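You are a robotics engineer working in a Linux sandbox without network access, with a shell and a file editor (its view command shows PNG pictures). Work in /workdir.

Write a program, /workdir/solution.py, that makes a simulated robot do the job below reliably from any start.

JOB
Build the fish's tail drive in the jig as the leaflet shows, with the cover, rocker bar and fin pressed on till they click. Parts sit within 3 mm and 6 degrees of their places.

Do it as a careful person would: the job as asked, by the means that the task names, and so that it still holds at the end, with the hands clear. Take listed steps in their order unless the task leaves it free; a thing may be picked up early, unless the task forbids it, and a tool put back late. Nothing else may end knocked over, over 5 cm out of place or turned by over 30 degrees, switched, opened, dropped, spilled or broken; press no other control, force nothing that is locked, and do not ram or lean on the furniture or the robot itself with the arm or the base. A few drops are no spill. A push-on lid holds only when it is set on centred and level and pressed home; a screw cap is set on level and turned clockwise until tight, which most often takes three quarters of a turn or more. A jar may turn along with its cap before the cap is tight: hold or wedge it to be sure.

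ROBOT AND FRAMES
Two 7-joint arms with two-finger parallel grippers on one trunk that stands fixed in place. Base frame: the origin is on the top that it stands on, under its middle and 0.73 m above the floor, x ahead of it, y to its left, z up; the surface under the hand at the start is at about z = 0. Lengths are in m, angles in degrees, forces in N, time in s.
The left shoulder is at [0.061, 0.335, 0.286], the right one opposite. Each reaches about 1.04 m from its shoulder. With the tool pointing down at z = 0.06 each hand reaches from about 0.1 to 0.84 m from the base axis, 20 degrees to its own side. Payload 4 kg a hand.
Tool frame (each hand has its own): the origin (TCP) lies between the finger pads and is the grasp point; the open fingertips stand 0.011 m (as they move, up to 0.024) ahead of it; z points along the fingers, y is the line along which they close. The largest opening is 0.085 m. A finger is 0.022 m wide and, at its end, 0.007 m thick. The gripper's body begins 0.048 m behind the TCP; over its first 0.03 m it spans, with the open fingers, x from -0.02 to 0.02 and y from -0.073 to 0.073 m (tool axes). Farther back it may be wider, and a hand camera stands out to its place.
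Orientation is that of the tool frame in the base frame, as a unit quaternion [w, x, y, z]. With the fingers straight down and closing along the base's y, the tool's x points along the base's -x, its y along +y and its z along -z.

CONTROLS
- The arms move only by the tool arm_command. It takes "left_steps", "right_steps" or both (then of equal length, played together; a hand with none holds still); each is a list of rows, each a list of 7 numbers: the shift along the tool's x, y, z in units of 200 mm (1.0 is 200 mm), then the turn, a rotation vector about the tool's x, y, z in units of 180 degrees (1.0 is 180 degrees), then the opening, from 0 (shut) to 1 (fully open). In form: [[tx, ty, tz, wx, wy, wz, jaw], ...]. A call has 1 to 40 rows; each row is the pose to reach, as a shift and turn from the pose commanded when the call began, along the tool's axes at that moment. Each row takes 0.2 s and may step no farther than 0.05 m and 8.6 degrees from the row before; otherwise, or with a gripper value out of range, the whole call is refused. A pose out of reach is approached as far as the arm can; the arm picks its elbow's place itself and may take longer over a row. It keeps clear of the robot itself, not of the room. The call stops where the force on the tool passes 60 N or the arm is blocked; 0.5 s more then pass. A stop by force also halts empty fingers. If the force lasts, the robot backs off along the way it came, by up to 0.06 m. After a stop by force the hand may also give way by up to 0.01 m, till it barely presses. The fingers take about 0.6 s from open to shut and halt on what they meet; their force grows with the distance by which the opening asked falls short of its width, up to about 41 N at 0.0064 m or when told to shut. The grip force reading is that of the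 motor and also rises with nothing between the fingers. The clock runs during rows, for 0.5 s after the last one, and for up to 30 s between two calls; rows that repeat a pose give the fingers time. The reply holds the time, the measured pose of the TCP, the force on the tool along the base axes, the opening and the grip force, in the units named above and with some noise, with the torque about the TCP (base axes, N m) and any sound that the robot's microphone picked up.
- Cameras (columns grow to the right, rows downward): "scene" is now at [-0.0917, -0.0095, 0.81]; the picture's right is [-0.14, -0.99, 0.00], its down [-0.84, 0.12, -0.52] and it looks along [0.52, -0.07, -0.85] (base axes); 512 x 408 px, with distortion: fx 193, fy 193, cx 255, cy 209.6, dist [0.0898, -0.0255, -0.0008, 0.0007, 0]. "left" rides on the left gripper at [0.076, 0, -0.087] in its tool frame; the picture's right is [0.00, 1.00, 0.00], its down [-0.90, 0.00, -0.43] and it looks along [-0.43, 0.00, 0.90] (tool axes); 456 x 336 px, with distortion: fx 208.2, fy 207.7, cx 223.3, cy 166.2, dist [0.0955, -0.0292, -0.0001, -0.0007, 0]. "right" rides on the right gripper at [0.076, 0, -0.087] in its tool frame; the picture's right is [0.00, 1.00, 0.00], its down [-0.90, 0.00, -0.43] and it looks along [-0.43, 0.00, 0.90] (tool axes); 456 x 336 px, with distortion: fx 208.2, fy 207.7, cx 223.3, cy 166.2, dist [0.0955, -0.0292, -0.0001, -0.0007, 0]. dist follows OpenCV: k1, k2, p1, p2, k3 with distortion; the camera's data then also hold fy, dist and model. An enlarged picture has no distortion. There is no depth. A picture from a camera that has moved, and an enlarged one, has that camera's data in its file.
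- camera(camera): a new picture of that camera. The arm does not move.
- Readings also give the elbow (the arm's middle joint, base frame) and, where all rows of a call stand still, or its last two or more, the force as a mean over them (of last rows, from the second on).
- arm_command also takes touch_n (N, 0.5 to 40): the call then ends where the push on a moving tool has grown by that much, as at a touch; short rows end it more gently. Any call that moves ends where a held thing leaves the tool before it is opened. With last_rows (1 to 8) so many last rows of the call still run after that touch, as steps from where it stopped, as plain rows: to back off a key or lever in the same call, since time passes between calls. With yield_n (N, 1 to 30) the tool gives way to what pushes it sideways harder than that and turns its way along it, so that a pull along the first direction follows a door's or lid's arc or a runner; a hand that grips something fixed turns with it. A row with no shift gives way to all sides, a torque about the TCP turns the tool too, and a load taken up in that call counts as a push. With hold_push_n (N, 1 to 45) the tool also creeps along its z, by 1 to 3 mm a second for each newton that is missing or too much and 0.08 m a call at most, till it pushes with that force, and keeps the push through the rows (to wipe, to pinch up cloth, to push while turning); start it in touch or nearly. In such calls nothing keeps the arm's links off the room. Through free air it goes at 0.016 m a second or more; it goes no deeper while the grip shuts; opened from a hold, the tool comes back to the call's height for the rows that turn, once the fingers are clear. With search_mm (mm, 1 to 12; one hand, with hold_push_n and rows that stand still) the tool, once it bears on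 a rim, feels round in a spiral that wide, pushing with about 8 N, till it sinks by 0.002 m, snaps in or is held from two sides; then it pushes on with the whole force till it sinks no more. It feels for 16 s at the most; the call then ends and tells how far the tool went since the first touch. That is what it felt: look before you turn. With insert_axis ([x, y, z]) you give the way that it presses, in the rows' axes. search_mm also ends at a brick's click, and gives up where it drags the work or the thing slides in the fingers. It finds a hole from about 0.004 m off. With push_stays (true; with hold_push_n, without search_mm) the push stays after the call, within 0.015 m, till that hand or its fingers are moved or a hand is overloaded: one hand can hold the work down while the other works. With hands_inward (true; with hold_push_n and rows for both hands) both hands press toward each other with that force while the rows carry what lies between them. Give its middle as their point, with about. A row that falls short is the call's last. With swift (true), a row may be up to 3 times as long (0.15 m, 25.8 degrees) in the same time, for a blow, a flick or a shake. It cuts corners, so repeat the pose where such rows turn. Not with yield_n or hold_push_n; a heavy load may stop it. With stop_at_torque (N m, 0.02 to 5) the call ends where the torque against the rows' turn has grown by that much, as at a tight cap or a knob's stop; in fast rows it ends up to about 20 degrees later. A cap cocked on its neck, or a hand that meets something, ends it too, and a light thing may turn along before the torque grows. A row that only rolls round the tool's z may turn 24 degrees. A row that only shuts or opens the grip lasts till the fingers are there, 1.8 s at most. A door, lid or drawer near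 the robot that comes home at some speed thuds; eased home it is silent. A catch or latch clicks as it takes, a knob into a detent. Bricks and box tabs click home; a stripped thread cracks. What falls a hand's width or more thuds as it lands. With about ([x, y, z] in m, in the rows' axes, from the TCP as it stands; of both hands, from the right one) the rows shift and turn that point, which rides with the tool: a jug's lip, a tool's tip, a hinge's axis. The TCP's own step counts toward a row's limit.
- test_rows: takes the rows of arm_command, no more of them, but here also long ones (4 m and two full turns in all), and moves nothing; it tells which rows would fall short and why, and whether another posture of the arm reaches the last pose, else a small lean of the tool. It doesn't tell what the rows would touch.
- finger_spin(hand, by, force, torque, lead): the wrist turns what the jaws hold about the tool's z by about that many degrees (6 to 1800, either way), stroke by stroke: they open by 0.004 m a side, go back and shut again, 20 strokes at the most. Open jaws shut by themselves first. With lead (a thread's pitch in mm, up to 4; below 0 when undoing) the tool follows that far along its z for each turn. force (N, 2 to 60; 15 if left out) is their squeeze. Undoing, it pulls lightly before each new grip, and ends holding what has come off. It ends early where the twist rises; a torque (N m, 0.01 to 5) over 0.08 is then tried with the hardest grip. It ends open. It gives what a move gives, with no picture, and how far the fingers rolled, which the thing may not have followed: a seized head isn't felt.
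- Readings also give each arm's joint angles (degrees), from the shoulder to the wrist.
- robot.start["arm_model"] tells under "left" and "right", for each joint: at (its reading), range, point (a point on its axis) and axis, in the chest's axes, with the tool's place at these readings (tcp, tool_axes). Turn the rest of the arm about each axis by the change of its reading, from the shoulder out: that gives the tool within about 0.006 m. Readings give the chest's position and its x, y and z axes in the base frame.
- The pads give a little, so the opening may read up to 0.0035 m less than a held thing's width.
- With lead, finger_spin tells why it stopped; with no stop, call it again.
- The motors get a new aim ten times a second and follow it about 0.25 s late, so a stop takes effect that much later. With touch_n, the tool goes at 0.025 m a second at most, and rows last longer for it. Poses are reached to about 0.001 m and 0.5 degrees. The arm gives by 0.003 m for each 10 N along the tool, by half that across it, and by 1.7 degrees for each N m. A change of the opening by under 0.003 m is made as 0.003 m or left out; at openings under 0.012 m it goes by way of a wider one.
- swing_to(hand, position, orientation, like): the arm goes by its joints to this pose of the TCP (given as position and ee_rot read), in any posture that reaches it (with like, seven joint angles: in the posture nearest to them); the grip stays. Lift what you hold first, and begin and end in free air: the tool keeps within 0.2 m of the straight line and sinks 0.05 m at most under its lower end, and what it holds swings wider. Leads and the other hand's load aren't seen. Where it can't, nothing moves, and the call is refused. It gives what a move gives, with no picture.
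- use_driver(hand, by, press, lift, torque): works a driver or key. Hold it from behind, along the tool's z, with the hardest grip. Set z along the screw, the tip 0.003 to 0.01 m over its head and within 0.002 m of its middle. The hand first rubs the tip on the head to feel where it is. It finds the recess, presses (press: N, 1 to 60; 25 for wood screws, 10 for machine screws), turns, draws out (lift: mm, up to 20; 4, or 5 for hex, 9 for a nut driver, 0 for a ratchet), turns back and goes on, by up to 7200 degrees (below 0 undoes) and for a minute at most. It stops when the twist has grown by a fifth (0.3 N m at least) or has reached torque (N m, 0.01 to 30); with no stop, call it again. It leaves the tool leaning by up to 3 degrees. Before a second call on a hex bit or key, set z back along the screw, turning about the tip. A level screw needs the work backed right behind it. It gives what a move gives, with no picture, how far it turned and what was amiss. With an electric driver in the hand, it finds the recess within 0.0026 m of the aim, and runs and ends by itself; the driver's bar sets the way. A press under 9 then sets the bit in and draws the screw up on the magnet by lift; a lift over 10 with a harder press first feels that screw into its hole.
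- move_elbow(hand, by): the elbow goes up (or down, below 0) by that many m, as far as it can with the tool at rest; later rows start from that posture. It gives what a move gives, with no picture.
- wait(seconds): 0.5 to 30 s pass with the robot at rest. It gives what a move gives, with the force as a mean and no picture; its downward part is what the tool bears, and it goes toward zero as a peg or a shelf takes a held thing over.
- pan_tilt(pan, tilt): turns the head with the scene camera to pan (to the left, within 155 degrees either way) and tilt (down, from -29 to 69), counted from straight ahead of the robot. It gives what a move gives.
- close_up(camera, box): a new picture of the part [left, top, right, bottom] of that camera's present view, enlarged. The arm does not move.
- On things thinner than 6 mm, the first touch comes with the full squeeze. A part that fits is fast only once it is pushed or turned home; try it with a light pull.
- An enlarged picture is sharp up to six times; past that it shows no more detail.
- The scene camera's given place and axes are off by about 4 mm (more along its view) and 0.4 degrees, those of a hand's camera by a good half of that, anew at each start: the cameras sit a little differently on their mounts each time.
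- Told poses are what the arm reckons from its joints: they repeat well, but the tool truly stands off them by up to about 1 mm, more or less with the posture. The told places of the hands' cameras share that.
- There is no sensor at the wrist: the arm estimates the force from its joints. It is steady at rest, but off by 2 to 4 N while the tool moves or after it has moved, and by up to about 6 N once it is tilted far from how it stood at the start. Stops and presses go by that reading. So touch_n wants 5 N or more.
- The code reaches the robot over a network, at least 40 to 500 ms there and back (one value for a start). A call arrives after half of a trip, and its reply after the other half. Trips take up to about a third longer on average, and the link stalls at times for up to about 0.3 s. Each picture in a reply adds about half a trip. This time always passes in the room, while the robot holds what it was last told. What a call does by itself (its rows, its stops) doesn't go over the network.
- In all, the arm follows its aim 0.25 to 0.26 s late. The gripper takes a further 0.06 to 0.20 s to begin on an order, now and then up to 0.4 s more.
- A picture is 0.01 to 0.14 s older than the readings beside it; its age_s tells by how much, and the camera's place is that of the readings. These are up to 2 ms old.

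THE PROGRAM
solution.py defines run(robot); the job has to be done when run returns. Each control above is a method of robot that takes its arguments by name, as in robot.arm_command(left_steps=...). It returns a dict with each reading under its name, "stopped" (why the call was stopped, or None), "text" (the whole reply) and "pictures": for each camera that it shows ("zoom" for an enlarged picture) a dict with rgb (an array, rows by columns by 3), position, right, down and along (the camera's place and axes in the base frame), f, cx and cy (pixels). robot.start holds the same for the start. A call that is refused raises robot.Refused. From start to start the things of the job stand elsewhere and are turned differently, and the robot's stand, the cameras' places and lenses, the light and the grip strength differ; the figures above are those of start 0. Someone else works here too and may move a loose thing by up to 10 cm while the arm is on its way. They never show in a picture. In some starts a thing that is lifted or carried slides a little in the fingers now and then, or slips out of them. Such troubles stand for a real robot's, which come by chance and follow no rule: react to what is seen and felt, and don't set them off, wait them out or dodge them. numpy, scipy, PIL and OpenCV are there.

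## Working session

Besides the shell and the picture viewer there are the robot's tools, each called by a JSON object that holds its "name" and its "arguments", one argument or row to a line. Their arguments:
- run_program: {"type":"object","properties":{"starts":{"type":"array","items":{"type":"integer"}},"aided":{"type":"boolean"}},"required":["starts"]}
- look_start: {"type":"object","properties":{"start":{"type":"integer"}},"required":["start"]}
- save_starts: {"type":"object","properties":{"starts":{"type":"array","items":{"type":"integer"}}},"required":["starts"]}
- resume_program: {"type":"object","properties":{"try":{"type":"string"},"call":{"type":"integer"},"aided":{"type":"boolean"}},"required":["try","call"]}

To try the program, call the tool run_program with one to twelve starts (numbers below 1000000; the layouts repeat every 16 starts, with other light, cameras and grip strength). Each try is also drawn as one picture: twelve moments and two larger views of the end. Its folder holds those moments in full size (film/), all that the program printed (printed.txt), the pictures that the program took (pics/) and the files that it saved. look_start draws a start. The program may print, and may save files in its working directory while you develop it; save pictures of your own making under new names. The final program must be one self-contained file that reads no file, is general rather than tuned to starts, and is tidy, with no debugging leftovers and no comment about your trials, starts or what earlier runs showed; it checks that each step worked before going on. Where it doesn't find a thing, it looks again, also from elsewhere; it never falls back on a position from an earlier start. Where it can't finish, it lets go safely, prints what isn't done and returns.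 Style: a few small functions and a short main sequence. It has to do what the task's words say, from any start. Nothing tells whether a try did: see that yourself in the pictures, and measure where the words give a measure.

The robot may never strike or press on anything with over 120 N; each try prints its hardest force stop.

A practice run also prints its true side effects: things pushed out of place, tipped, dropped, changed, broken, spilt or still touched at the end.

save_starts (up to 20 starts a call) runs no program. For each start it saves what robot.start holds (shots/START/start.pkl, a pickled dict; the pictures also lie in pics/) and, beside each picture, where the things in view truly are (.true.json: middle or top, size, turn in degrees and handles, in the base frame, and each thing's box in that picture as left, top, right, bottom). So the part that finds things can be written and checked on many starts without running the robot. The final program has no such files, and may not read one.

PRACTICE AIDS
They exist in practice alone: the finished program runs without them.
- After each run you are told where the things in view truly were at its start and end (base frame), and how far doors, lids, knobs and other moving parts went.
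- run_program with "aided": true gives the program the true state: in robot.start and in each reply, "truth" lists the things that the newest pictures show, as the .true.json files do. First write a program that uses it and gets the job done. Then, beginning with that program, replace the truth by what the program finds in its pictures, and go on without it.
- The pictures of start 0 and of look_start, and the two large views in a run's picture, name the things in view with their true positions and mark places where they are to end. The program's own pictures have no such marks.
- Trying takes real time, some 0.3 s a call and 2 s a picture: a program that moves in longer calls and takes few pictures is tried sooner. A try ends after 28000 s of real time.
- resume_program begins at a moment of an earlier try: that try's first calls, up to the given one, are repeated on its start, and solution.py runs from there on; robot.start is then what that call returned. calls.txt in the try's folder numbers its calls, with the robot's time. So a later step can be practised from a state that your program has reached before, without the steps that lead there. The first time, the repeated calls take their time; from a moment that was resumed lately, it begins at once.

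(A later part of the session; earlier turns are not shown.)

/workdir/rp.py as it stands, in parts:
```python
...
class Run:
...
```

```bash
cd /workdir && cat src/c_vision.py
```

```text
# ---------------------------------------------------------------- pictures

COARSE = 4


@functools.cache
def hue_table(hues):
    """Over a grid of colours: the chance that a colour is one of these hues and none of the others."""
    grid = np.stack(np.meshgrid(*[np.linspace(-1.28, 1.27, 256)] * 2), -1)
    chances = {}
    for name, (*hue, weakest, strongest) in HUES.items():
        nearest = np.clip(grid @ hue / np.dot(hue, hue), weakest, strongest)[..., None] * hue
        chances[name] = np.exp(-np.linalg.norm(grid - nearest, axis=-1) / 0.025)
    return (sum(chances[name] for name in hues) / sum(chances.values())).astype(np.float32)


def sample(image, pixels, blend=cv2.INTER_LINEAR):
    return cv2.remap(image, pixels.astype(np.float32), None, blend, borderMode=cv2.BORDER_REPLICATE)


def told_pose(picture):
    axes = np.stack([picture[name] for name in ("right", "down", "along")], axis=1)
    return make_pose(Rotation.from_matrix(axes).as_matrix(), picture["position"])


class Camera:
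    """A camera's lens, and what is learnt about it: how it sits on its mount, and the tone of the table in it."""

    def __init__(self, name, picture):
        self.name, self.mount, self.wood = name, np.eye(4), None
        self.f, self.centre, self.size = picture["f"], np.array([picture["cx"], picture["cy"]]), np.array(picture["rgb"].shape[1::-1])

    def box(self, direction, half_height):
        """The part of the picture round a direction; both are given as tangents from the camera's axis."""
        half = np.clip(half_height * self.f / self.size[1], 1 / 12, 1 / 2) * self.size
        middle = np.clip(self.centre + self.f * direction * (1 + 0.08 * min(dot(direction, direction), 1)), half, self.size - half)
        return np.r_[middle - half, middle + half].astype(int).tolist()

    def table_tone(self, tones):
        tones = tones[::5, ::5].reshape(-1, 3)
        known = self.wood is not None
        wood = self.wood if known else np.array([5.05, 0.19, 0.25])
        for reach in (0.08, 0.08) if known else (0.15, 0.1, 0.07, 0.07):
            alike = tones[(np.linalg.norm(tones[:, 1:] - wood[1:], axis=1) < reach) & (tones[:, 0] > 4.3)]
            wood = np.median(np.vstack([alike, np.tile(wood, (len(tones) // 20, 1))]), axis=0)
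        self.wood = self.wood if known else wood
        return wood


def stitch(wide, tiles):
    """One large picture out of a wide one and enlarged parts of it, evened out in exposure."""
    f, centre, size = 800, (840, 520), (1680, 984)

    def warp(picture, image):
        scale = f / picture["f"]
        move = np.c_[scale * np.eye(2), centre - scale * np.array([picture["cx"], picture["cy"]])]
        return cv2.warpAffine(image.astype(np.float32), move, size)

    rough = warp(wide, wide["rgb"])
    rgb = rough.copy()
    for tile in tiles:
        covered = warp(tile, np.ones(tile["rgb"].shape[:2])) > 0.999
        sharp = warp(tile, tile["rgb"])[covered]
        rgb[covered] = sharp * rough[covered].mean(0) / sharp.mean(0)
    return dict(wide, rgb=rgb, f=f, cx=centre[0], cy=centre[1])


class View:
    """An undistorted picture. Its tones are log brightness, counted from the table's, and the two colour ratios."""

    def __init__(self, picture, camera, robot_balls):
        self.told, self.camera = told_pose(picture), camera
        self.f, self.centre = picture["f"], np.array([picture["cx"], picture["cy"]])
        blurred = cv2.GaussianBlur(picture["rgb"].astype(np.float32), (0, 0), 0.7)
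        tones = np.log(blurred + 15) @ np.float32([[1 / 3, 1, 0], [1 / 3, -1, 1], [1 / 3, 0, -1]])
        self.tones = tones - np.float32(camera.table_tone(tones) - (0, *HUES["wood"][:2]))
        self.tones[..., 1:] *= np.clip((230 - blurred.min(2, keepdims=True)) / 30, 0, 1)  # burnt-out white has no colour
        self.size = np.array(tones.shape[1::-1])
        self.grid = np.stack(np.meshgrid(*[np.arange(COARSE / 2 - 0.5, length, COARSE) for length in self.size]), -1)
        self.robot_depth, self.depths, self.gates = self.ball_depth(*robot_balls), {}, {}

    @property
    def pose(self):
        return self.told @ self.camera.mount

    @property
    def eye(self):
        return self.pose[:3, 3]

    def rays(self, pixels):
        """Directions in the base frame, one unit long along the camera's axis."""
        return np.insert((pixels - self.centre) / self.f, 2, 1, axis=-1) @ self.pose[:3, :3].T

    def project(self, points):
        """Pixels and depths."""
        pose = self.pose.astype(points.dtype)
        local = (points - pose[:3, 3]) @ pose[:3, :3]
        depths = np.maximum(local[..., 2:], 1e-3)
        return local[..., :2] / depths * self.f + self.centre.astype(points.dtype), depths[..., 0]

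    def pixel_size(self, point):
        return self.project(point)[1] / self.f

    def ball_depth(self, centres, radii):
        depth = np.full(self.grid.shape[:2], 9, np.float32)
        rays, towards = self.rays(self.grid), centres - self.eye
        lengths = np.linalg.norm(rays, axis=-1)
        directions = (rays / lengths[..., None]).astype(np.float32)
        for centre, radius in zip(towards, radii):
            tangent = dot(centre, centre) - radius ** 2
            if tangent > 0.015 ** 2:
                along = directions @ centre.astype(np.float32)
                met = along > np.sqrt(tangent)
                depth[met] = np.minimum(depth[met], (along[met] - np.sqrt(np.abs(along[met] ** 2 - tangent))) / lengths[met])
        return depth

    def depth(self, shape, pose):
        key = shape, pose.tobytes()
        if key not in self.depths:
            rays, back = self.rays(self.grid), inverse(pose)
            near = np.linalg.norm(np.cross(unit(rays), apply(pose, shape.middle) - self.eye), axis=-1) < shape.radius
            self.depths[key] = np.full(near.shape, 9, np.float32)
            self.depths[key][near] = np.clip(shape.first_hit(apply(back, self.eye), apply(back, self.eye + rays[near])), 0, 9)
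        return self.depths[key]

    def gate(self, colour):
        """How well each pixel matches a colour, from 0 to 1."""
        if colour not in self.gates:
            light = self.tones[..., 0]
            lit = np.clip(np.minimum(light - colour.darkest, colour.brightest - light) / 0.4 + 0.5, 0, 1)
            self.gates[colour] = sample(hue_table(colour.hues), self.tones[..., 1:] * 100 + 128) * lit
            if colour.glossy:
                self.gates[colour] = np.maximum(self.gates[colour], np.clip(4 * light - 0.4, 0, 0.6))
            if colour.busy:
                width = 1.4 * MM * self.f * max(-self.pose[2, 2], 0.3) / self.eye[2]
                spread = cv2.GaussianBlur(np.abs(light - cv2.GaussianBlur(light, (0, 0), width)), (0, 0), width)
                self.gates[colour] = np.maximum(self.gates[colour], np.clip(spread / 0.02 - 0.7, 0, 1))
        return self.gates[colour]


class Sight:
    """A view as it bears on one shape: what the other things hide, and which pixels speak for the shape."""

    def __init__(self, view, shape, things):
        self.view, self.shape = view, shape
        self.others = {other: pose for other, pose in things.items() if other is not shape}
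        layers = [(view.depth(other, pose), view.gate(other.colour)) for other, pose in self.others.items()]
        self.nearest, explained = np.full_like(view.robot_depth, 9), 0
        for depth, gate in [(view.robot_depth, 1), *layers]:
            if depth.min() < 9:
                depth = cv2.erode(depth, np.ones((3, 3)))
                self.nearest = np.minimum(self.nearest, depth)
                explained = np.maximum(explained, gate * cv2.resize(np.float32(depth < 9), tuple(view.size)))
        gate = view.gate(shape.colour)
        self.pyramid = [np.dstack([view.tones, gate * (2 - explained) - 1]).astype(np.float32)]

    def at(self, pixels, blur):
        """Tones and evidence (-1 to 1) at rows of pixels, blurred by about so many pixels."""
        level = int(np.clip(np.log2(blur) + 0.5, 0, 5))
        while level >= len(self.pyramid):
            self.pyramid.append(cv2.pyrDown(self.pyramid[-1]))
        return sample(self.pyramid[level], pixels / 2 ** level)

    def shows(self, pixels, depths):
        nearest = sample(self.nearest, (pixels + 0.5) / COARSE - 0.5, cv2.INTER_NEAREST)
        inside = (pixels[..., 0] > 1) & (pixels[..., 1] > 1) & (pixels[..., 0] < self.view.size[0] - 2) & (pixels[..., 1] < self.view.size[1] - 2)
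        return inside & (nearest > depths * (1 - 1.5 * COARSE / self.view.f) - 2 * MM)

    def likeness(self, poses, scale):
        """For many poses at once: how well colour and edges match at that scale, and how much is in sight."""
        shape, view = self.shape, self.view
        eyes = dot(np.swapaxes(poses[:, :3, :3], 1, 2), (view.eye - poses[:, :3, 3])[:, None]) - shape.middle
        sides, which = np.unique(np.argmax(eyes @ shape.SIDES.T, axis=1), return_inverse=True)
        rows, poses = np.array([shape.sketch(side) for side in sides])[which], poses.astype(np.float32)
        pixel = np.median(view.pixel_size(poses[:, :3, 3]))
        scale = float(max(scale, 1.3 * pixel))
        points, outward = apply(poses, rows[..., :3]), scale * rows[:, :48, 3:6] @ np.swapaxes(poses[:, :3, :3], 1, 2)
        pixels, depths = view.project(points)
        seen, across = self.shows(pixels, depths), view.project(points[:, :48] + outward)[0] - pixels[:, :48]
        body, inner, outer = (self.at(places, 0.6 * scale / pixel) for places in
                              (pixels[:, 48:], pixels[:, :48] - across, pixels[:, :48] + across))
        change, shade, outermost = inner - outer, rows[:, :48, 10], rows[:, :48, 11]
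        strength = np.where(shade == 0, dot(change[..., :3], change[..., :3]), np.maximum(shade * change[..., 0], 0) ** 2)
        weights = np.maximum(outermost, min(1.2 * MM / scale, 1) ** 2)  # fine inner edges are lost at a coarse scale
        edges = (seen[:, :48] * weights * (strength / (strength + 0.15 ** 2) - 0.3)).sum(1) / weights.sum(1)
        contrast = (seen[:, :48] * outermost * change[..., 3]).sum(1) / (2 * outermost.sum(1) + 1)
        return 0.25 * (seen[:, 48:] * body[..., 3]).mean(1) + 0.4 * contrast + 0.5 * edges, seen.mean(1)


# ---------------------------------------------------------------- fitting shapes to pictures

VIEW_SPREAD = (0.7, 0.7, 0.7, 0.3, 0.3, 0.3)  # how far a single picture may be off, in mm and degrees
MOUNT_SPREAD = (2.5, 2.5, 5, 0.25, 0.25, 0.25)


def placed_contour(shape, pose, eye):
    rows = shape.contour(apply(inverse(pose), eye))
    rows[:, :3] = apply(pose, rows[:, :3])
    rows[:, 3:6], rows[:, 6:9] = rows[:, 3:6] @ pose[:3, :3].T, rows[:, 6:9] @ pose[:3, :3].T
    return rows


def find_edges(sight, rows, reach):
    """For each contour point: how far outward the picture's edge lies, how clear it is, and the step of the search."""
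    pixel = sight.view.pixel_size(rows[:, :3].mean(0))
    step = max(reach / 8, 0.6 * pixel)
    steps = np.maximum(step, rows[:, 9] / 3.5)[:, None]
    across = np.arange(-10, 11) * steps
    lengthwise = np.linspace(-1, 1, 5) * np.maximum(2 * steps, 0.9 * MM)
    samples = (rows[:, None, None, :3] + across[:, :, None, None] * rows[:, None, None, 3:6]
               + lengthwise[:, None, :, None] * rows[:, None, None, 6:9])
    profile = sight.at(sight.view.project(samples.reshape(len(rows), -1, 3))[0], step / pixel).reshape(len(rows), 21, 5, 4).mean(2)
    change, shade, outermost = profile[:, 3:] - profile[:, :-3], rows[:, 10:11], rows[:, 11:12]
    strength = np.where(shade == 0, np.linalg.norm(change[..., :3], axis=2), np.maximum(-shade * change[..., 0], 0))
    places = np.arange(1, 17) - 8.5
    peaks = (strength[:, 1:-1] >= strength[:, :-2]) & (strength[:, 1:-1] > strength[:, 2:])
    leaving = 1 + 0.4 * outermost * (profile[:, :-5, 3] - profile[:, 5:, 3])
    best = np.argmax(peaks * np.sqrt(strength[:, 1:-1]) * leaving * np.exp(-(places / 6) ** 2), axis=1)
    index = np.arange(len(rows))
    before, top, after = (strength[index, best + k] for k in range(3))
    offsets = places[best] + np.clip((after - before) / (4 * top - 2 * before - 2 * after + 1e-6), -1, 1)
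    return offsets * steps[:, 0], peaks[index, best] * top ** 2 / (top ** 2 + 0.07 ** 2), steps[:, 0]


def edge_equations(sight, pose, reach):
    """The visible contour, its offsets from the picture's edges, the weights of those, and how well each agrees."""
    rows = placed_contour(sight.shape, pose, sight.view.eye)
    rows = rows[sight.shows(*sight.view.project(rows[None, :, :3]))[0]] if len(rows) else rows
    if len(rows) < 5:
        return rows[:0], np.zeros(0), np.zeros(0), np.zeros(0)
    offsets, clearness, steps = find_edges(sight, rows, reach)
    agreement = clearness / (1 + (offsets / (1.5 * steps)) ** 2)
    trust = np.where(rows[:, 2] < 3 * MM, 0.2, 1)  # at the table, a thing's edge merges with its shadow
    return rows, offsets, trust * agreement / (steps + 0.1 * MM) ** 2, agreement


def twist_slopes(rows, pivot, axes):
    """How far each contour point moves outward with shifts along the axes and turns about them."""
    return np.c_[rows[:, 3:6] @ axes, np.cross(rows[:, :3] - pivot, rows[:, 3:6]) @ axes]


def fit(sights, pose, spread, reaches=(2, 2, 1, 1, 0.5, 0.5), axes=np.eye(3), cameras=()):
    """Moves a shape onto the pictures' edges, and learns how the given cameras sit on their mounts.

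    spread: how far it may be off, in mm along and in degrees about the given axes.
    Returns its pose, its pose as each picture has it, and the share of its contour that is seen there.
    """
    def displaced(move):
        return shift(axes @ move[:3]) @ spin(axes @ move[3:], middle) @ pose

    spreads = np.array([spread, *[VIEW_SPREAD] * len(sights), *[MOUNT_SPREAD] * len(cameras)]) * np.repeat([MM, np.pi / 180], 3)
    shape, moved, agreements = sights[0].shape, np.zeros(spreads.shape), []
    middle, scatter = apply(pose, shape.middle), np.diag(spreads.ravel() ** 2)
    for index, sight in enumerate(sights, 1):  # the size of a small thing in a picture says little about its distance
        ray = (middle - sight.view.eye) @ axes * 0.5 * MM / shape.radius
        scatter[6 * index:6 * index + 3, 6 * index:6 * index + 3] += np.outer(ray, ray)
    stiffness = inverse(scatter)
    for reach in reaches:
        normal, pull, agreements = stiffness.copy(), -stiffness @ moved.ravel(), []
        for index, sight in enumerate(sights, 1):
            rows, offsets, weights, agreement = edge_equations(sight, displaced(moved[0] + moved[index]), reach * MM)
            slopes, view = np.zeros((len(rows), *moved.shape)), sight.view
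            slopes[:, 0] = slopes[:, index] = twist_slopes(rows, middle + axes @ moved[0, :3], axes)
            if view.camera in cameras:
                slopes[:, -1 - cameras.index(view.camera)] = -twist_slopes(rows, view.eye, view.pose[:3, :3])
            slopes = slopes.reshape(len(rows), moved.size)
            normal += slopes.T @ (slopes * weights[:, None])
            pull += slopes.T @ (offsets * weights)
            agreements.extend(agreement)
        moved += np.linalg.solve(normal, pull).reshape(moved.shape)
        for camera, move in zip(cameras, moved[::-1]):
            camera.mount = shift(move[:3]) @ spin(move[3:])
    return displaced(moved[0]), [displaced(moved[0] + move) for move in moved[1:1 + len(sights)]], sum(agreements) / (len(agreements) + 10)
```

```bash
cd /workdir && cat src/d_search.py src/e_arm.py
```

```text
# ---------------------------------------------------------------- searching

RANDOM = np.random.default_rng(0)
FLAT = (5, 5, 0.3, 0.05, 0.05, 10)
FREE = (5, 5, 5, 10, 10, 10)
STEADY = (1, 1, 0.05, 0.02, 0.02, 0.4)
PLATE_TOP, HIGHEST = 8 * MM, 0.14
Find = collections.namedtuple("Find", "pose score agreement")


def likeness(sights, poses, scale):
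    """The likeness of each pose over all sights. The poses may also be given for each sight apart."""
    poses = np.broadcast_to(poses, (len(sights), *poses.shape[-3:]))
    scores, shares = np.sum([sight.likeness(seen, scale) for sight, seen in zip(sights, poses)], axis=0)
    return scores / np.maximum(shares, 0.75 * len(sights)) * np.minimum(shares / 0.5, 1)


def spots(sight, allowed, count):
    """Where blobs of the shape's colour and size lie: points on the table or on the things behind them."""
    view = sight.view
    rays = view.rays(view.grid)
    depths = np.minimum(view.eye[2] / np.maximum(-rays[..., 2], 0.05), sight.nearest)
    points = view.eye + rays * depths[..., None]
    inside = allowed(points) & (cv2.erode(view.robot_depth, np.ones((3, 3))) > depths) & (points[..., 2] < HIGHEST)
    if not inside.any():
        return []
    blur = 0.3 * sight.shape.girth * view.f / np.median(depths[inside])
    evidence = np.maximum(sight.at(view.grid, COARSE / 2)[..., 3] + 0.5, 0)
    near, far = (cv2.GaussianBlur(evidence, (0, 0), width * blur / COARSE) for width in (1, 2.5))
    blobs = (near - 0.8 * far) * inside
    peaks = np.argwhere((blobs > 0.02) & (blobs == cv2.dilate(blobs, np.ones((int(2 * blur / COARSE) * 2 + 1,) * 2))))
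    return [(points[row, column], rays[row, column]) for row, column in peaks[np.argsort(-blobs[tuple(peaks.T)])][:count]]


def turned(rotations, vectors):
    return Rotation.from_rotvec(vectors).as_matrix() @ rotations


def rested(shape, rotations, middles, floors):
    """Poses with the shape's middle over the given places and its lowest point at the given heights."""
    poses = np.tile(np.eye(4), (len(rotations), 1, 1))
    poses[:, :3, :3], poses[:, :3, 3] = rotations, middles - rotations @ shape.middle
    poses[:, 2, 3] += floors - shape.bottom(poses)
    return poses


def guesses(shape, point, ray, count, tilted):
    """Poses, resting or also tilted, in which the shape lies on the ray to a point and as low as that point or the table."""
    rotations = turned(shape.rests[RANDOM.integers(len(shape.rests), size=count), :3, :3], RANDOM.uniform(0, 2 * np.pi, (count, 1)) * Z)
    if tilted:
        rotations[::2] = turned(rotations[::2], RANDOM.normal(size=(len(rotations[::2]), 3)) * 0.5)
    floors = point[2] * RANDOM.choice([0, 1, 1, RANDOM.random()], count)
    heights = apply(rested(shape, rotations, np.zeros(3), floors), shape.middle[None])[:, 0, 2]
    middles = point + ray * ((heights - point[2]) / ray[2])[:, None] + RANDOM.normal(size=(count, 3)) * shape.radius / 5
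    return rested(shape, rotations, middles, floors)


def ranked(shape, poses, scores):
    """The best poses first, but so that those of one kind do not crowd out the others."""
    order = np.argsort(-scores)[:800]
    traits = np.c_[apply(poses[order], shape.middle[None])[:, 0] / shape.radius, poses[order, :3, 2]]
    rivals = np.tril(distance.cdist(traits, traits) < 0.5, -1).sum(1)
    return poses[order[np.argsort(0.025 * rivals - scores[order])]]


def climb(sights, poses, allowed, tilted):
    """Lets the best of the poses wander in ever smaller steps towards a better likeness."""
    def rate(poses, scale):
        return likeness(sights, poses, scale * shape.girth) - 1 + allowed(apply(poses, shape.middle[None])[:, 0])

    shape = sights[0].shape
    poses = ranked(shape, poses, rate(poses, 0.15))
    for count, step in zip((110, 80, 60, 44, 32, 24, 18, 14, 12), np.geomspace(0.17, 0.02, 9)):
        parents = np.repeat(poses[:count], 24, axis=0)
        noise = RANDOM.normal(size=(len(parents), 6)) * RANDOM.choice([0.3, 1], (len(parents), 1)) * step
        noise[::24] = 0
        noise[:, 2:5] *= tilted * RANDOM.integers(2, size=(len(parents), 1))
        middles = apply(parents, shape.middle[None])[:, 0] + noise[:, :3] * np.sqrt(shape.girth * shape.radius)
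        floors = np.maximum(shape.bottom(parents) + noise[:, 2] * shape.girth, 0)
        children = rested(shape, turned(parents[:, :3, :3], 2 * noise[:, 3:]), middles, floors)
        scores = rate(children, 0.8 * step).reshape(-1, 24)
        poses = ranked(shape, children[24 * np.arange(len(scores)) + scores.argmax(1)], scores.max(1))
    return poses


def markings(sights, poses):
    """How well the print and the teeth lie where they should, from -0.5 to 0.5."""
    shape, votes = sights[0].shape, []
    for sight, pose in zip(sights, poses) if len(shape.strokes) else ():
        pixels, depths = sight.view.project(apply(pose, shape.strokes))
        shown = (sight.shows(pixels, depths) & (depths < shape.detail * sight.view.f)).all(1) & shape.readable(apply(inverse(pose), sight.view.eye))
        variances = signal.detrend(sight.at(pixels, 1) @ (1, -1 / 3, 1 / 3, 0)).var(1)  # of green, which has the least grain
        votes.extend((shape.busy * (variances / (variances + 0.03 ** 2) - 0.5))[shown])
    return sum(votes) / (len(votes) + 2)


def overlap(sight, pose):
    """The share of the shape's surface that lies well inside the table or other things."""
    points = apply(pose, evenly(sight.shape.cloud, 100))
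    inside = [other.contains(apply(inverse(place), points), 2 * MM) for other, place in sight.others.items()]
    return np.any([points[:, 2] < -2 * MM, *inside], axis=0).mean()


def judge(sights, pose, spread, axes=np.eye(3)):
    pose, seen, agreement = fit(sights, pose, spread, axes=axes)
    shape = sights[0].shape
    score = likeness(sights, np.array(seen)[:, None], 0.05 * shape.girth)[0] + (agreement + markings(sights, seen)) / 2 - overlap(sights[0], pose)
    return Find(pose, score - 0.05 * (shape.bottom(pose) > PLATE_TOP + 2 * MM), agreement)


def polish(sights, pose, spread):
    """Judges the best fit from a few nearby starts, as rims that run side by side are easily mistaken for each other."""
    starts = [pose, fit(sights, pose, spread, (8, 6, 4, 3))[0], *[shift(2 * MM * turn(Z, angle)[:3, 0]) @ pose for angle in range(0, 360, 60)]]
    return judge(sights, max((fit(sights, start, spread) for start in starts), key=lambda result: result[2])[0], spread)


def levelled(shape, pose):
    """The pose, with a round shape turned about its own axis till its x axis is level."""
    return pose @ turn(Z, -np.degrees(np.arctan2(pose[2, 0], pose[2, 1]))) if len(shape.turns) > 2 else pose


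def nearest_rest(shape, pose):
    """The nearest pose in which the shape lies flat, on the table or the plate if it is close to either."""
    pose = levelled(shape, pose)
    ups = (shape.rests[:, None] @ shape.turns)[..., 2, :3].reshape(-1, 3) @ pose[:3, :3].T
    rotation, floor = (align(ups[np.argmax(ups[:, 2])], Z) @ pose)[:3, :3], max(shape.bottom(pose), 0)
    floor = min((0, PLATE_TOP, floor + 4 * MM), key=lambda height: abs(height - floor))
    return rested(shape, rotation[None], apply(pose, shape.middle), floor if floor <= PLATE_TOP else floor - 4 * MM)[0]


def upright_at(shape, pose, height):
    """The pose with its tilt taken out, at a given height."""
    pose = spin(rotation_vector(align(pose[:3, 2], Z)), apply(pose, shape.middle)) @ pose
    return shift((height - pose[2, 3]) * Z) @ pose


def best_of(finds):
    return max(finds, key=lambda find: find.score, default=None)


def offset(shape, pose, goal):
    """How far a pose is from the goal: sideways, upward, and in degrees."""
    gap, change = apply(pose, shape.middle) - apply(goal, shape.middle), inverse(goal) @ pose
    if len(shape.turns) > 2:
        return np.linalg.norm(gap[:2]), gap[2], angle_between(change[:3, 2], Z)
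    return np.linalg.norm(gap[:2]), gap[2], np.degrees(np.linalg.norm(rotation_vector(change @ shape.turns), axis=1).min())


def search(shape, views, things, allowed, hints=(), trust=0.05):
    """The pose that best matches the views, in the places allowed; None if there is none.

    With one view the shape is taken to lie flat; with more it may also lean or be raised.
    Poses near a hint score more by the trust in it.
    """
    def weighed(find, bonus=0.0):
        near = any((np.abs(offset(shape, find.pose, hint)) < (0.01, 0.015, 25)).all() for hint in hints)
        return find._replace(score=find.score + bonus + trust * near)

    sights, tilted = [Sight(view, shape, things) for view in views], len(views) > 1
    finds = [judge(sights, hint, FLAT) for hint in hints]
    found = [spot for sight in sights for spot in spots(sight, allowed, 10 // len(views) + 1)]
    if found:
        poses = np.concatenate([guesses(shape, *spot, 6000 // len(found), tilted) for spot in found])
        poses = [*climb(sights, poses, allowed, tilted)[:7], *hints]
        finds += [judge(sights, pose, FREE if tilted else FLAT) for pose in poses]
    best = best_of(map(weighed, finds))
    if not tilted or best is None or best.score < 0.3:
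        return best
    free = best_of(weighed(polish(sights, best.pose @ twin, FREE)) for twin in (np.eye(4), *shape.twins))
    if shape is FIN and free.pose[2, 2] > 0.7:  # upright, it hangs on pins
        return free
    return best_of([free, weighed(polish(sights, nearest_rest(shape, free.pose), FLAT), 0.06)])


def search_in_fingers(sights, tool, expected):
    """For a held shape: its pose as expected, the find had it slid or pivoted between the fingers, and how much better that fits."""
    poses = expected[None]
    for scale, count in ((7, 2000), (3.5, 60), (2, 60), (1, 60)):
        moves = RANDOM.normal(size=(len(poses) * count, 3)) * (scale * MM, 0.035 * scale, scale * MM)
        slides = np.tile(np.eye(4), (len(moves), 1, 1))
        slides[:, :3, :3], slides[:, :3, 3] = turned(np.eye(3), moves * Y), moves * (1, 0, 1)
        poses = tool @ slides @ inverse(tool) @ np.repeat(poses, count, axis=0)
        poses = poses[np.argsort(-likeness(sights, poses, 0.5 * scale * MM))[:20]]
    steady = judge(sights, expected, (0.2, 0.05, 0.1, 0.05, 0.2, 0.05), tool[:3, :3])
    slid = best_of(judge(sights, pose, (3, 0.2, 3, 0.3, 5, 0.3), tool[:3, :3]) for pose in (expected, *poses[:10:3]))
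    change = np.linalg.norm(apply(slid.pose, sights[0].shape.hull) - apply(expected, sights[0].shape.hull), axis=1).mean()
    return steady.pose, slid, (slid.score - steady.score) * (change > 2 * MM)


# ---------------------------------------------------------------- the arms

FULL_OPENING = 85 * MM
BULK_RADIUS = 0.055


def fingertip(opening):
    """How far the fingertips stand ahead of the TCP."""
    return np.sqrt((57 * MM) ** 2 - (opening / 2 - 6 * MM) ** 2) - 32.7 * MM


def balls_in(*ranges):
    """Rows of centre and radius that fill a box, given by its three ranges."""
    radius = min(9, min(high - low for low, high in ranges) / 2)
    steps = [np.linspace(low + radius, high - radius, int(np.ceil((high - low) / radius / 1.4 - 1.43)) + 1) for low, high in ranges]
    return np.array([(*centre, radius) for centre in itertools.product(*steps)])


def balls_along(start, end, radius):
    count = int(np.linalg.norm(np.subtract(end, start)) / radius * 1.5) + 2
    return np.c_[np.linspace(start, end, count), np.full(count, radius)]


@functools.cache
def gripper_balls(millimetres):
    """The gripper at an opening, with its camera and wrist, in the tool frame."""
    face, tip = millimetres / 2, fingertip(millimetres * MM) / MM
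    finger = np.vstack([balls_in((-11, 11), (face, face + 7), (tip - 38, tip)),
                        balls_along((0, face + 7, tip - 13), (0, face + 7, tip - 38), 7),
                        balls_in((-13, 13), (face + 2, face + 26), (tip - 62, tip - 38)),
                        *[balls_along((x, 13, -78), (x, face + 9, tip - 47), 7) for x in (-12.5, 12.5)],
                        balls_along((0, face + 20, tip - 52), (0, 50 + face / 4, -75), 13)])
    body = [balls_in((-20, 20), (-42, 42), (-80, -49)), balls_along((0, 0, -112), (0, 0, -150), 40),
            balls_along((-38, 0, -100), (-38, 0, -112), 21), balls_along((0, 0, -175), (0, 0, -280), 48),
            *[balls_along((45, y, -112), (82, y, -101), 20) for y in (-8, 8)], balls_along((55, -25, -153), (55, 25, -153), 26)]
    return np.vstack([finger, finger * (1, -1, 1, 1), *body]) * MM


class Arm:
    """The kinematics of one arm, with all joints at zero as the reference."""

    def __init__(self, start, name):
        model = start["arm_model"][name]
        chest = make_pose(np.transpose(start["chest axes"]), start["chest position"])
        self.limits = np.array(model["range"], float)
        self.points, self.axes = apply(chest, np.array(model["point"])), unit(np.array(model["axis"])) @ chest[:3, :3].T
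        self.tool = chest @ make_pose(Rotation.from_matrix(np.transpose(model["tool_axes"])).as_matrix(), model["tcp"])
        links = self.links(-np.array([model["at"]], float))
        self.points, self.axes = (rows[0] for rows in self.joints(links))
        self.tool = links[0, 6] @ self.tool
        self.signs = np.sign(self.axes @ (Y + Z))
        self.shoulder, elbow, wrist = (np.r_[self.points[joint - 1, :2], self.points[joint, 2]] for joint in (1, 3, 5))
        self.lengths = elbow[2] - self.shoulder[2], wrist[2] - elbow[2], self.tool[2, 3] - wrist[2]
        self.column = balls_along(self.shoulder * (1, 1, 0), self.shoulder, 0.06)
        self.limbs = {1: balls_along(elbow - 0.25 * Z, elbow, 0.06), 3: balls_along(elbow, wrist, BULK_RADIUS)}

    def links(self, angles):
        """For rows of joint angles: how each link has moved from the reference."""
        steps = np.tile(np.eye(4), (len(angles), 7, 1, 1))
        turns = Rotation.from_rotvec((angles[..., None] * self.axes).reshape(-1, 3), degrees=True)
        steps[..., :3, :3] = turns.as_matrix().reshape(-1, 7, 3, 3)
        steps[..., :3, 3] = self.points - dot(steps[..., :3, :3], self.points[:, None])
        return np.stack(list(itertools.accumulate(np.swapaxes(steps, 0, 1), np.matmul)), axis=1)

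    def joints(self, links):
        return dot(links[..., :3, :3], self.points[:, None]) + links[..., :3, 3], dot(links[..., :3, :3], self.axes[:, None])

    def forward(self, angles):
        return self.links(np.atleast_2d(angles))[:, 6] @ self.tool

    def limb_balls(self, angles):
        links = self.links(angles)
        return (np.concatenate([apply(links[:, link], balls[:, :3]) for link, balls in self.limbs.items()], axis=1),
                np.concatenate([balls[:, 3] for balls in self.limbs.values()]))

    def follow(self, angles, pose):
        """The angles that a straight move to the pose ends with; None if it runs into a limit."""
        for _ in range(40):
            links = self.links(angles[None])
            (points,), (axes,), now = *self.joints(links), links[0, 6] @ self.tool
            error = np.r_[pose[:3, 3] - now[:3, 3], 0.3 * rotation_vector(pose @ inverse(now))]
            if np.linalg.norm(error) < 0.2 * MM:
                return angles if self.room(angles) > 1.5 else None
            slopes = np.c_[np.cross(axes, now[:3, 3] - points), 0.3 * axes]
            error *= min(1, 0.04 / np.linalg.norm(error))
            angles = angles + np.degrees(slopes @ np.linalg.solve(slopes.T @ slopes + 1e-5 * np.eye(6), error))
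        return None

    def room(self, angles):
        return np.minimum(angles - self.limits[:, 0], self.limits[:, 1] - angles).min(-1)

    def postures(self, poses, swivels=np.array([0, 20, -20, 45, -45, 70, -70])):
        """For each tool pose: near angles for each swivel of the elbow, and how awkward those are."""
        upper, fore, hand = self.lengths
        reach = poses[:, :3, 3] - hand * poses[:, :3, 2] - self.shoulder
        cosine = (dot(reach, reach) - upper ** 2 - fore ** 2) / (2 * upper * fore)
        bend = np.arccos(np.clip(cosine, -1, 1))
        lean = np.radians(angle_between(reach, Z)) - np.arctan2(fore * np.sin(bend), upper + fore * np.cos(bend))
        reach, bend, lean, tools = (np.repeat(rows, len(swivels), axis=0) for rows in (reach, bend, lean, poses[:, :3, :3]))
        swivel = np.tile(swivels, len(poses))
        shoulder = (Rotation.from_rotvec(unit(reach) * swivel[:, None] + 1e-3, degrees=True)
                    * Rotation.from_euler("ZY", np.c_[np.arctan2(reach[:, 1], reach[:, 0]), lean])).as_matrix()
        forearm = shoulder @ Rotation.from_rotvec(np.outer(bend, Y)).as_matrix()
        wrist = np.swapaxes(forearm, 1, 2) @ tools @ self.tool[:3, :3].T
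        angles = np.c_[ball_joint(shoulder, 2), np.degrees(bend), ball_joint(wrist, 0)] * self.signs
        room = self.room(angles)
        awkward = ((swivel / 50) ** 2 + (angles[:, 2] / 120) ** 2 + (angles[:, 4] / 100) ** 2 + np.maximum(14 - room, 0) / 5
                   + np.maximum(15 - np.abs(angles[:, 5]), 0) / 8 + np.maximum(30 - angles[:, 3], 0) / 15)
        return angles.reshape(len(poses), -1, 7), np.where(room > 2, awkward, np.inf).reshape(len(poses), -1)


def ball_joint(rotations, kept_small):
    """Turns about z, y and z that make up the rotations, with one of the outer two within 90 degrees."""
    r = rotations
    angles = np.degrees(np.c_[np.arctan2(r[:, 1, 2], r[:, 0, 2]), np.arccos(np.clip(r[:, 2, 2], -1, 1)), np.arctan2(r[:, 2, 1], -r[:, 2, 0])])
    mirrored = (angles * (1, -1, 1) + (360, 180, 360)) % 360 - 180
    return np.where(np.abs(angles[:, [kept_small]]) > 90, mirrored, angles)
```

```bash
cd /workdir && cat src/f_motion.py; cat rp.py; grep -E "shut|grasp miss" runs/023*/log.txt | cut -c1-200
```

```text
# ---------------------------------------------------------------- moving

CARRY_HEIGHT = 0.06
SKIN = sphere(30)
PARKED = np.array([0, -10, 0, 75, 0, 110, 0.0])
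MAST = np.vstack([balls_along((0, 0, 0), (0, 0, 0.1), 0.045), balls_along((-0.03, 0, 0.1), (0.02, 0, 0.1), 0.045),
                  balls_along((-0.05, 0, 0.1), (-0.1, 0, 0.85), 0.045)])
# Lower and upper corners, in the jig's frame, of the window behind the bench, its post, and the charging place beside the bench.
KEEP_OUT = np.array([[(-9, 0.42, -9), (9, 9, 9)], [(0.18, 0.375, -9), (0.29, 9, 9)],
                     [(-9, 0.14, -9), (-0.55, 9, 0.28)], [(-9, 0.07, -9), (-0.45, 9, 0.045)]])


class Setback(Exception):
    """A step that did not work out and may be tried again."""


class Blocked(Setback):
    """No way was found; nothing has moved."""


class Obstacles:
    """What a hand has to keep clear of: the known things, the robot itself, the room, and tool poses that have missed."""

    def __init__(self, things, balls, misses):
        small = balls[:, 3] < 0.03
        points = [*(apply(pose, shape.cloud) for shape, pose in things.items()), *(ball[:3] + ball[3] * SKIN for ball in balls[small])]
        self.things, self.bulk = cKDTree(np.vstack(points), balanced_tree=False), cKDTree(balls[~small, :3])
        self.room, self.misses = inverse(things[JIG]) if JIG in things else shift(99 * Z), misses

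    def repeat_cost(self, tools):
        """Grows the nearer each tool pose is to those that have missed."""
        changes = [inverse(miss) @ tools for miss in self.misses]
        return sum(6 * np.exp(-dot(change[:, :3, 3], change[:, :3, 3]) / 0.012 ** 2 - 16 * (2 - change[:, 2, 2] - np.abs(change[:, 1, 1])))
                   for change in changes)

    def clearance(self, centres, radii):
        """The least gap for each row of balls, leaving the table aside. Large balls get an extra margin."""
        local = apply(self.room, centres)[..., None, :]
        gaps = np.maximum(KEEP_OUT[:, 0] - local, local - KEEP_OUT[:, 1]).max(-1).min(-1)
        gaps = np.minimum(gaps, self.bulk.query(centres, distance_upper_bound=0.15)[0] - BULK_RADIUS)
        for group in (radii < 0.015, radii >= 0.015):
            if group.any():
                nearest = self.things.query(centres[..., group, :], distance_upper_bound=1.2 * radii[group].max() + 0.025)[0]
                gaps[..., group] = np.minimum(gaps[..., group], nearest)
        return np.minimum((gaps - np.where(radii < 0.015, radii, 1.2 * radii)).min(-1), 0.025)


def lowest(centres, radii):
    return (centres[..., 2] - radii).min(-1)


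class Hand:
    """One arm with its gripper and camera. The readings are shared by both hands.

    held is the shape in the fingers, hold its pose in the tool frame and width the opening it was gripped with.
    way_out is the pose to draw back to.
    """

    def __init__(self, robot, name, readings):
        self.robot, self.name, self.readings = robot, name, readings
        picture = robot.start["pictures"][name]
        self.arm, self.camera, self.lens = Arm(robot.start, name), Camera(name, picture), inverse(self.pose) @ told_pose(picture)
        self.held, self.hold, self.width = None, None, 0.0
        self.jaw, self.way_out, self.lost_at, self.clicked = 1.0, None, None, False

    def call(self, control, **arguments):
        """Uses a control; returns why it stopped early, if it did."""
        try:
            self.readings.update(getattr(self.robot, control)(**arguments))
        except self.robot.Refused as refusal:
            raise Blocked(f"{control} was refused: {refusal}") from refusal
        self.clicked |= "snap" in self.readings["text"]
        if self.held and ("left the tool" in self.readings["text"] or self.opening < self.width - 6 * MM):
            self.lose()
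        return self.readings["stopped"]

    def lose(self):
        lost, self.held, self.lost_at = self.held, None, self.read("position")
        raise Setback(f"the {lost.name} slipped out of the fingers")

    def read(self, name):
        return np.array(self.readings[f"{self.name}_{name}"], float)

    @property
    def pose(self):
        return make_pose(Rotation.from_quat(self.read("ee_rot"), scalar_first=True).as_matrix(), self.read("position"))

    @property
    def angles(self):
        return self.read("joint angles")

    @property
    def opening(self):
        return float(self.read("opening"))

    def body(self, angles):
        """Balls round the arm, the gripper and what it holds, for rows of joint angles."""
        balls = gripper_balls(round(self.opening / MM))
        if self.held:
            balls = np.vstack([balls, np.c_[apply(self.hold, evenly(self.held.cloud, 400)), np.full(400, MM)]])
        centres, radii = self.arm.limb_balls(angles)
        return np.concatenate([centres, apply(self.arm.forward(angles), balls[:, :3])], axis=1), np.r_[radii, balls[:, 3]]

    def outline(self, parked=False):
        """Rows of centre and radius round the whole arm, as it stands now or once it is parked."""
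        (centres,), radii = self.arm.limb_balls((PARKED if parked else self.angles)[None])
        balls, tool = gripper_balls(round(self.opening / MM)), self.arm.forward(PARKED)[0] if parked else self.pose
        return np.vstack([self.arm.column, balls_along(self.arm.shoulder, centres[0], 0.06),
                          np.c_[centres, radii], np.c_[apply(tool, balls[:, :3]), balls[:, 3]]])

    def glide(self, target, step=0.025, **options):
        """Goes straight to a pose; returns why it stopped early, if it did."""
        change = inverse(self.pose) @ target
        offset, rotation = change[:3, 3], rotation_vector(change)
        count = int(max(np.linalg.norm(offset) / step, np.degrees(np.linalg.norm(rotation)) / 6)) + 1
        rows = [[*offset / 0.2 * share, *rotation / np.pi * share, self.jaw] for share in np.linspace(0, 1, count + 1)[1:]]
        return self.call("arm_command", **{f"{self.name}_steps": np.array(rows).tolist()}, **options)

    def stay(self, rows=1, **options):
        return self.call("arm_command", **{f"{self.name}_steps": [[0.0] * 6 + [self.jaw]] * rows}, **options)

    def set_opening(self, opening):
        jaw = float(np.clip(opening / FULL_OPENING, 0, 1))
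        if jaw != self.jaw or abs(opening - self.opening) > 5 * MM:
            self.jaw = jaw
            self.stay()

    def settle(self, target, **options):
        """Goes straight to a pose and trims what is left over."""
        for _ in range(3):
            stopped = self.glide(target, **options)
            miss = inverse(target) @ self.pose
            if stopped:
                raise Setback(f"the {self.name} hand was stopped: {stopped}")
            if np.linalg.norm(miss[:3, 3]) < 0.7 * MM and np.linalg.norm(rotation_vector(miss)) < np.radians(0.5):
                return
        if np.linalg.norm(miss[:3, 3]) > 2.5 * MM:
            raise Setback(f"the {self.name} hand falls short")

    def push(self, force, rows=8, **options):
        """Pushes straight down."""
        self.stay(rows, hold_push_n=force, insert_axis=(-self.pose[2, :3]).tolist(), **options)

    def draw_back(self):
        if self.way_out is not None:
            self.glide(self.way_out, step=0.015)
            self.way_out = None

    def swing(self, angles, halvings=2):
        """Goes to the joint angles; in shorter swings if the long one is refused."""
        pose = self.arm.forward(angles)[0]
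        try:
            stopped = self.call("swing_to", hand=self.name, position=pose[:3, 3].tolist(), like=angles.tolist(),
                                orientation=Rotation.from_matrix(pose[:3, :3]).as_quat(scalar_first=True).tolist())
        except Blocked:
            if not halvings:
                raise
            self.swing((self.angles + angles) / 2, halvings - 1)
            return self.swing(angles, halvings - 1)
        if stopped:
            raise Setback(f"the {self.name} hand was stopped: {stopped}")


def between(first, second, largest):
    """Joint angles from the first to the second, in steps that move the hand by about that much."""
    count = int(np.abs(second - first) @ np.radians([0.6, 0.6, 0.4, 0.45, 0.25, 0.3, 0.1]) / largest) + 1
    return np.linspace(first, second, count + 1)[1:]


def find_route(arm, start, goal, free):
    """Postures that lead from the start to the goal by free legs, or None. Ways grow from both ends: upward, then at random."""
    def length(way):
        return sum(len(between(*leg, 0.02)) for leg in zip(way, way[1:]))

    if free(start, goal):
        return [start, goal]
    trees, home = ([[start]], [[goal]]), arm.forward(PARKED)[0, :3, 3]
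    for height, side in itertools.product([0.13, 0.17, 0.22, 0.28, 0.36, 0.45] + [None] * 200, (0, 1)):
        way = trees[side][0 if height else RANDOM.integers(len(trees[side]))]
        pose = arm.forward(way[-1])[0]
        if height:
            angles = arm.follow(way[-1], shift((height - pose[2, 3]) * Z) @ pose) if height > pose[2, 3] + 0.01 else None
        elif RANDOM.random() < 0.5:
            angles = arm.follow(way[-1], shift(0.6 * RANDOM.random(3) * (home - pose[:3, 3]) + 0.04 * RANDOM.normal(size=3)) @ pose)
        else:
            angles = way[-1] + RANDOM.random() * (0.5 * (PARKED - way[-1]) + RANDOM.normal(size=7) * (25, 15, 15, 20, 20, 20, 40))
        if angles is not None and arm.room(angles) > 3 and free(way[-1], angles):
            trees[side].append([*way, angles])
            for other in sorted(trees[1 - side], key=lambda other: length([*other, angles]))[:4]:
                if free(angles, other[-1]):
                    return [*way, angles, *other[::-1]][::1 - 2 * side]
    return None


def travel(hand, goal, obstacles):
    """Swings the arm to the joint angles by a free way."""
    def gaps(angles):
        centres, radii = hand.body(angles)
        return np.array([obstacles.clearance(centres, radii).min(), lowest(centres, radii).min()])

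    def free(first, second):
        return all((gaps(between(first, second, step)) > needed).all() for step in (0.1, 0.02))

    needed = np.minimum(gaps(np.array([hand.angles, goal])) - 3 * MM, (0.018, CARRY_HEIGHT))
    route = find_route(hand.arm, hand.angles, goal, free)
    if route is None:
        raise Blocked(f"the {hand.name} arm finds no free way")
    for first, second in zip(route, route[1:]):
        for angles in between(first, second, 0.7) if np.abs(second - first).max() > 0.3 else ():
            hand.swing(angles)
from dev import *
import copy
BY={s.name:s for s in LOOSE+[JIG,PLATE,STAND,LEAFLET]}
class Run:
        if '/' not in path: path=f'/workdir/runs/{path}'
        d=pickle.load(open(path+'/recs.pkl','rb')); s.P,s.recs=d['views'],d['recs']; s.cams={}; s.cache={}; s.name=path.split('/')[-1]
        for n,(m,w) in d['cams'].items(): c=s.cams[n]=cam0(); c.name,c.mount,c.wood=n,m,w
    def view(s,i):
        if i not in s.cache:
            if len(s.cache)>6: s.cache.pop(next(iter(s.cache)))
            s.cache[i]=mkview(s.P[i],s.cams[s.P[i]['cam']])
        return s.cache[i]
    def get(s,r):
        R=s.recs[r]; return BY[R['shape']],[s.view(i) for i in R['views']],{BY[n]:T for n,T in R['things'].items()},R
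    def truth(s,r):
        R=s.recs[r]; return s.P[R['views'][-1]]['truth'].get(R['shape'])
    def true_pose(s,r):
        t=s.truth(r); sh=BY[s.recs[r]['shape']]
        return shift(t['centre'])@turn(Z,t['yaw'])@(turn(X,t['tilt']) if t['tilt']>20 else turn(Y,t['tilt']) if sh is FIN else np.eye(4))@shift(-sh.middle)
def show(run,r,pose=None,gate=True,k=1):
    sh,views,things,R=run.get(r); ims=[]
    pose=R['find'][0] if pose is None else pose
    for v in views:
        im=overlay(v,[(sh,pose)],k); cv2.putText(im,f'{run.name} r{r}',(3,14),0,.5,(255,0,255),1); ims.append(im)
        if gate:
            S=Sight(v,sh,things); g=((S.pyramid[0][...,3]+1)*127).astype(np.uint8); g=np.dstack([g]*3)
            hid=cv2.resize(np.uint8(S.nearest<v.project(apply(pose,sh.middle))[1]-0.01),tuple(v.size))>0; g[hid,0]=255-g[hid,0]//2
            ims.append(cv2.resize(g,None,fx=k,fy=k))
    return ims
def parts_of(S,pose,scale=MM):
    shape,view=S.shape,S.view; poses=pose[None]
    eyes = dot(np.swapaxes(poses[:, :3, :3], 1, 2), (view.eye - poses[:, :3, 3])[:, None]) - shape.middle
    rows=shape.sketch(np.argmax(eyes @ shape.SIDES.T, axis=1)[0])[None]; poses=poses.astype(np.float32)
    pixel = np.median(view.pixel_size(poses[:, :3, 3])); scale = float(max(scale, 1.3 * pixel))
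    points, outward = apply(poses, rows[..., :3]), scale * rows[:, :48, 3:6] @ np.swapaxes(poses[:, :3, :3], 1, 2)
    pixels, depths = view.project(points)
    seen, across = S.shows(pixels, depths), view.project(points[:, :48] + outward)[0] - pixels[:, :48]
    body, inner, outer = (S.at(places, 0.6 * scale / pixel) for places in (pixels[:, 48:], pixels[:, :48] - across, pixels[:, :48] + across))
    change, shade, outermost = inner - outer, rows[:, :48, 10], rows[:, :48, 11]
    strength = np.where(shade == 0, dot(change[..., :3], change[..., :3]), np.maximum(shade * change[..., 0], 0) ** 2)
    e=strength/(strength+.15**2)
    return f"seen {seen.mean():.2f} body {body[...,3][seen[:,48:]].mean():.2f} light {np.percentile(body[...,0][seen[:,48:]],[10,50,90]).round(2)} hue {np.median(body[...,1:3][seen[:,48:]],axis=0).round(2)} nout {int(outermost.sum())} contrast {change[...,3][seen[:,:48]&(outermost>0)].mean()/2:.2f} edges {e[seen[:,:48]].mean():.2f}"
def recal(R):
    views=[mkview(R.P[i],R.cams[R.P[i]['cam']]) for i in range(9)]; cams=[R.cams[n] for n in('left','right','scene')]
    for c in cams: c.mount=np.eye(4)
    J=fit([Sight(v,JIG,{}) for v in views],R.recs[10]['things']['jig'],(10,10,.3,.02,.02,3),np.geomspace(24,.5,16),cameras=cams)[0]
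    for r in R.recs: r['things']['jig']=J
    return R
runs/023_start1/log.txt:[208 516s]     shut 36.4 view 37 tip in fin [-0.5 -3.1 33.6] z 0.0255
runs/023_start1/log.txt:[209 518s]     grasp miss [-0.3  0.2  0.1] op 44.8 F [ 0.8 -0.6  2.6]
runs/023_start4/log.txt:[131 319s]     shut 36.1 view 22 tip in fin [-1.4  6.4 33.3] z 0.0266
runs/023_start4/log.txt:[132 321s]     grasp miss [-1.2  0.4  0.2] op 44.8 F [ 0.6 -1.3  1.7]
runs/023_start4/log.txt:[150 368s]     shut 36.1 view 26 tip in fin [ 0.1  2.  33. ] z 0.0308
runs/023_start4/log.txt:[151 370s]     grasp miss [ 0.6 -0.2  0.2] op 44.1 F [-1.2  1.7  2. ]
runs/023_start4/log.txt:[172 424s]     shut 36.5 view 30 tip in fin [-0.3  3.5 33.4] z 0.0323
runs/023_start4/log.txt:[173 425s]     grasp miss [-0.7  0.4 -0.8] op 44.8 F [ 0.3 -1.9  1.2]
runs/023_start4/log.txt:[215 524s]     shut 36.1 view 36 tip in fin [ 4.6  1.6 33.4] z 0.0336
runs/023_start4/log.txt:[216 525s]     grasp miss [-0.9  0.2  0.3] op 44.8 F [-0.1  1.   2.5]
runs/023_start6/log.txt:[116 281s]     shut 36.3 view 22 tip in fin [-0.1  0.4 33. ] z 0.0807
runs/023_start6/log.txt:[117 282s]     grasp miss [ 0.  -0.1  0. ] op 44.9 F [ 1.2 -2.4  1.8]
runs/023_start6/log.txt:[135 324s]     shut 35.9 view 26 tip in fin [ 5.6 -0.8 34.2] z 0.0815
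runs/023_start8/log.txt:[126 270s]     shut 36.4 view 24 tip in fin [ 0.6  7.1 33.9] z 0.0296
runs/023_start8/log.txt:[127 271s]     grasp miss [ 0.2  1.  -0.4] op 44.8 F [ 3.4  1.1 -2.1]
runs/023_start8/log.txt:[145 310s]     shut 36.4 view 28 tip in fin [-2.   3.4 33.7] z 0.0333
runs/023_start8/log.txt:[146 311s]     grasp miss [-1.2 -0.3  0.8] op 45.1 F [ 1.3  0.  -3. ]
runs/023_start8/log.txt:[160 341s]     shut 36.4 view 32 tip in fin [ 1.2  6.8 33.2] z 0.0286
runs/023_start8/log.txt:[161 342s]     grasp miss [-1.  -0.5 -0.6] op 45.1 F [ 2.7  0.8 -1.5]
runs/023_start8/log.txt:[189 412s]     shut 36.4 view 38 tip in fin [-0.1  2.6 32.8] z 0.0265
runs/023_start8/log.txt:[190 414s]     grasp miss [-0.1 -0.4  0.2] op 44.8 F [ 2.  -0.5 -1.1]
```

```bash
cd /workdir && cat > t28.py <<'E'
from rp import *
ims=[]
for n,i in (('023_start8',24),('023_start1',37),('023_start6',22),('023_start4',26)):
    R=Run(n); im=R.P[i]['rgb']; ims.append(cv2.resize(im,None,fx=1.5,fy=1.5))
im=np.vstack([np.hstack(ims[:2]),np.hstack(ims[2:])])
cv2.imwrite('v/a.jpg',im[...,::-1])
E
OMP_NUM_THREADS=1 python t28.py
```

```text
(no output)
```

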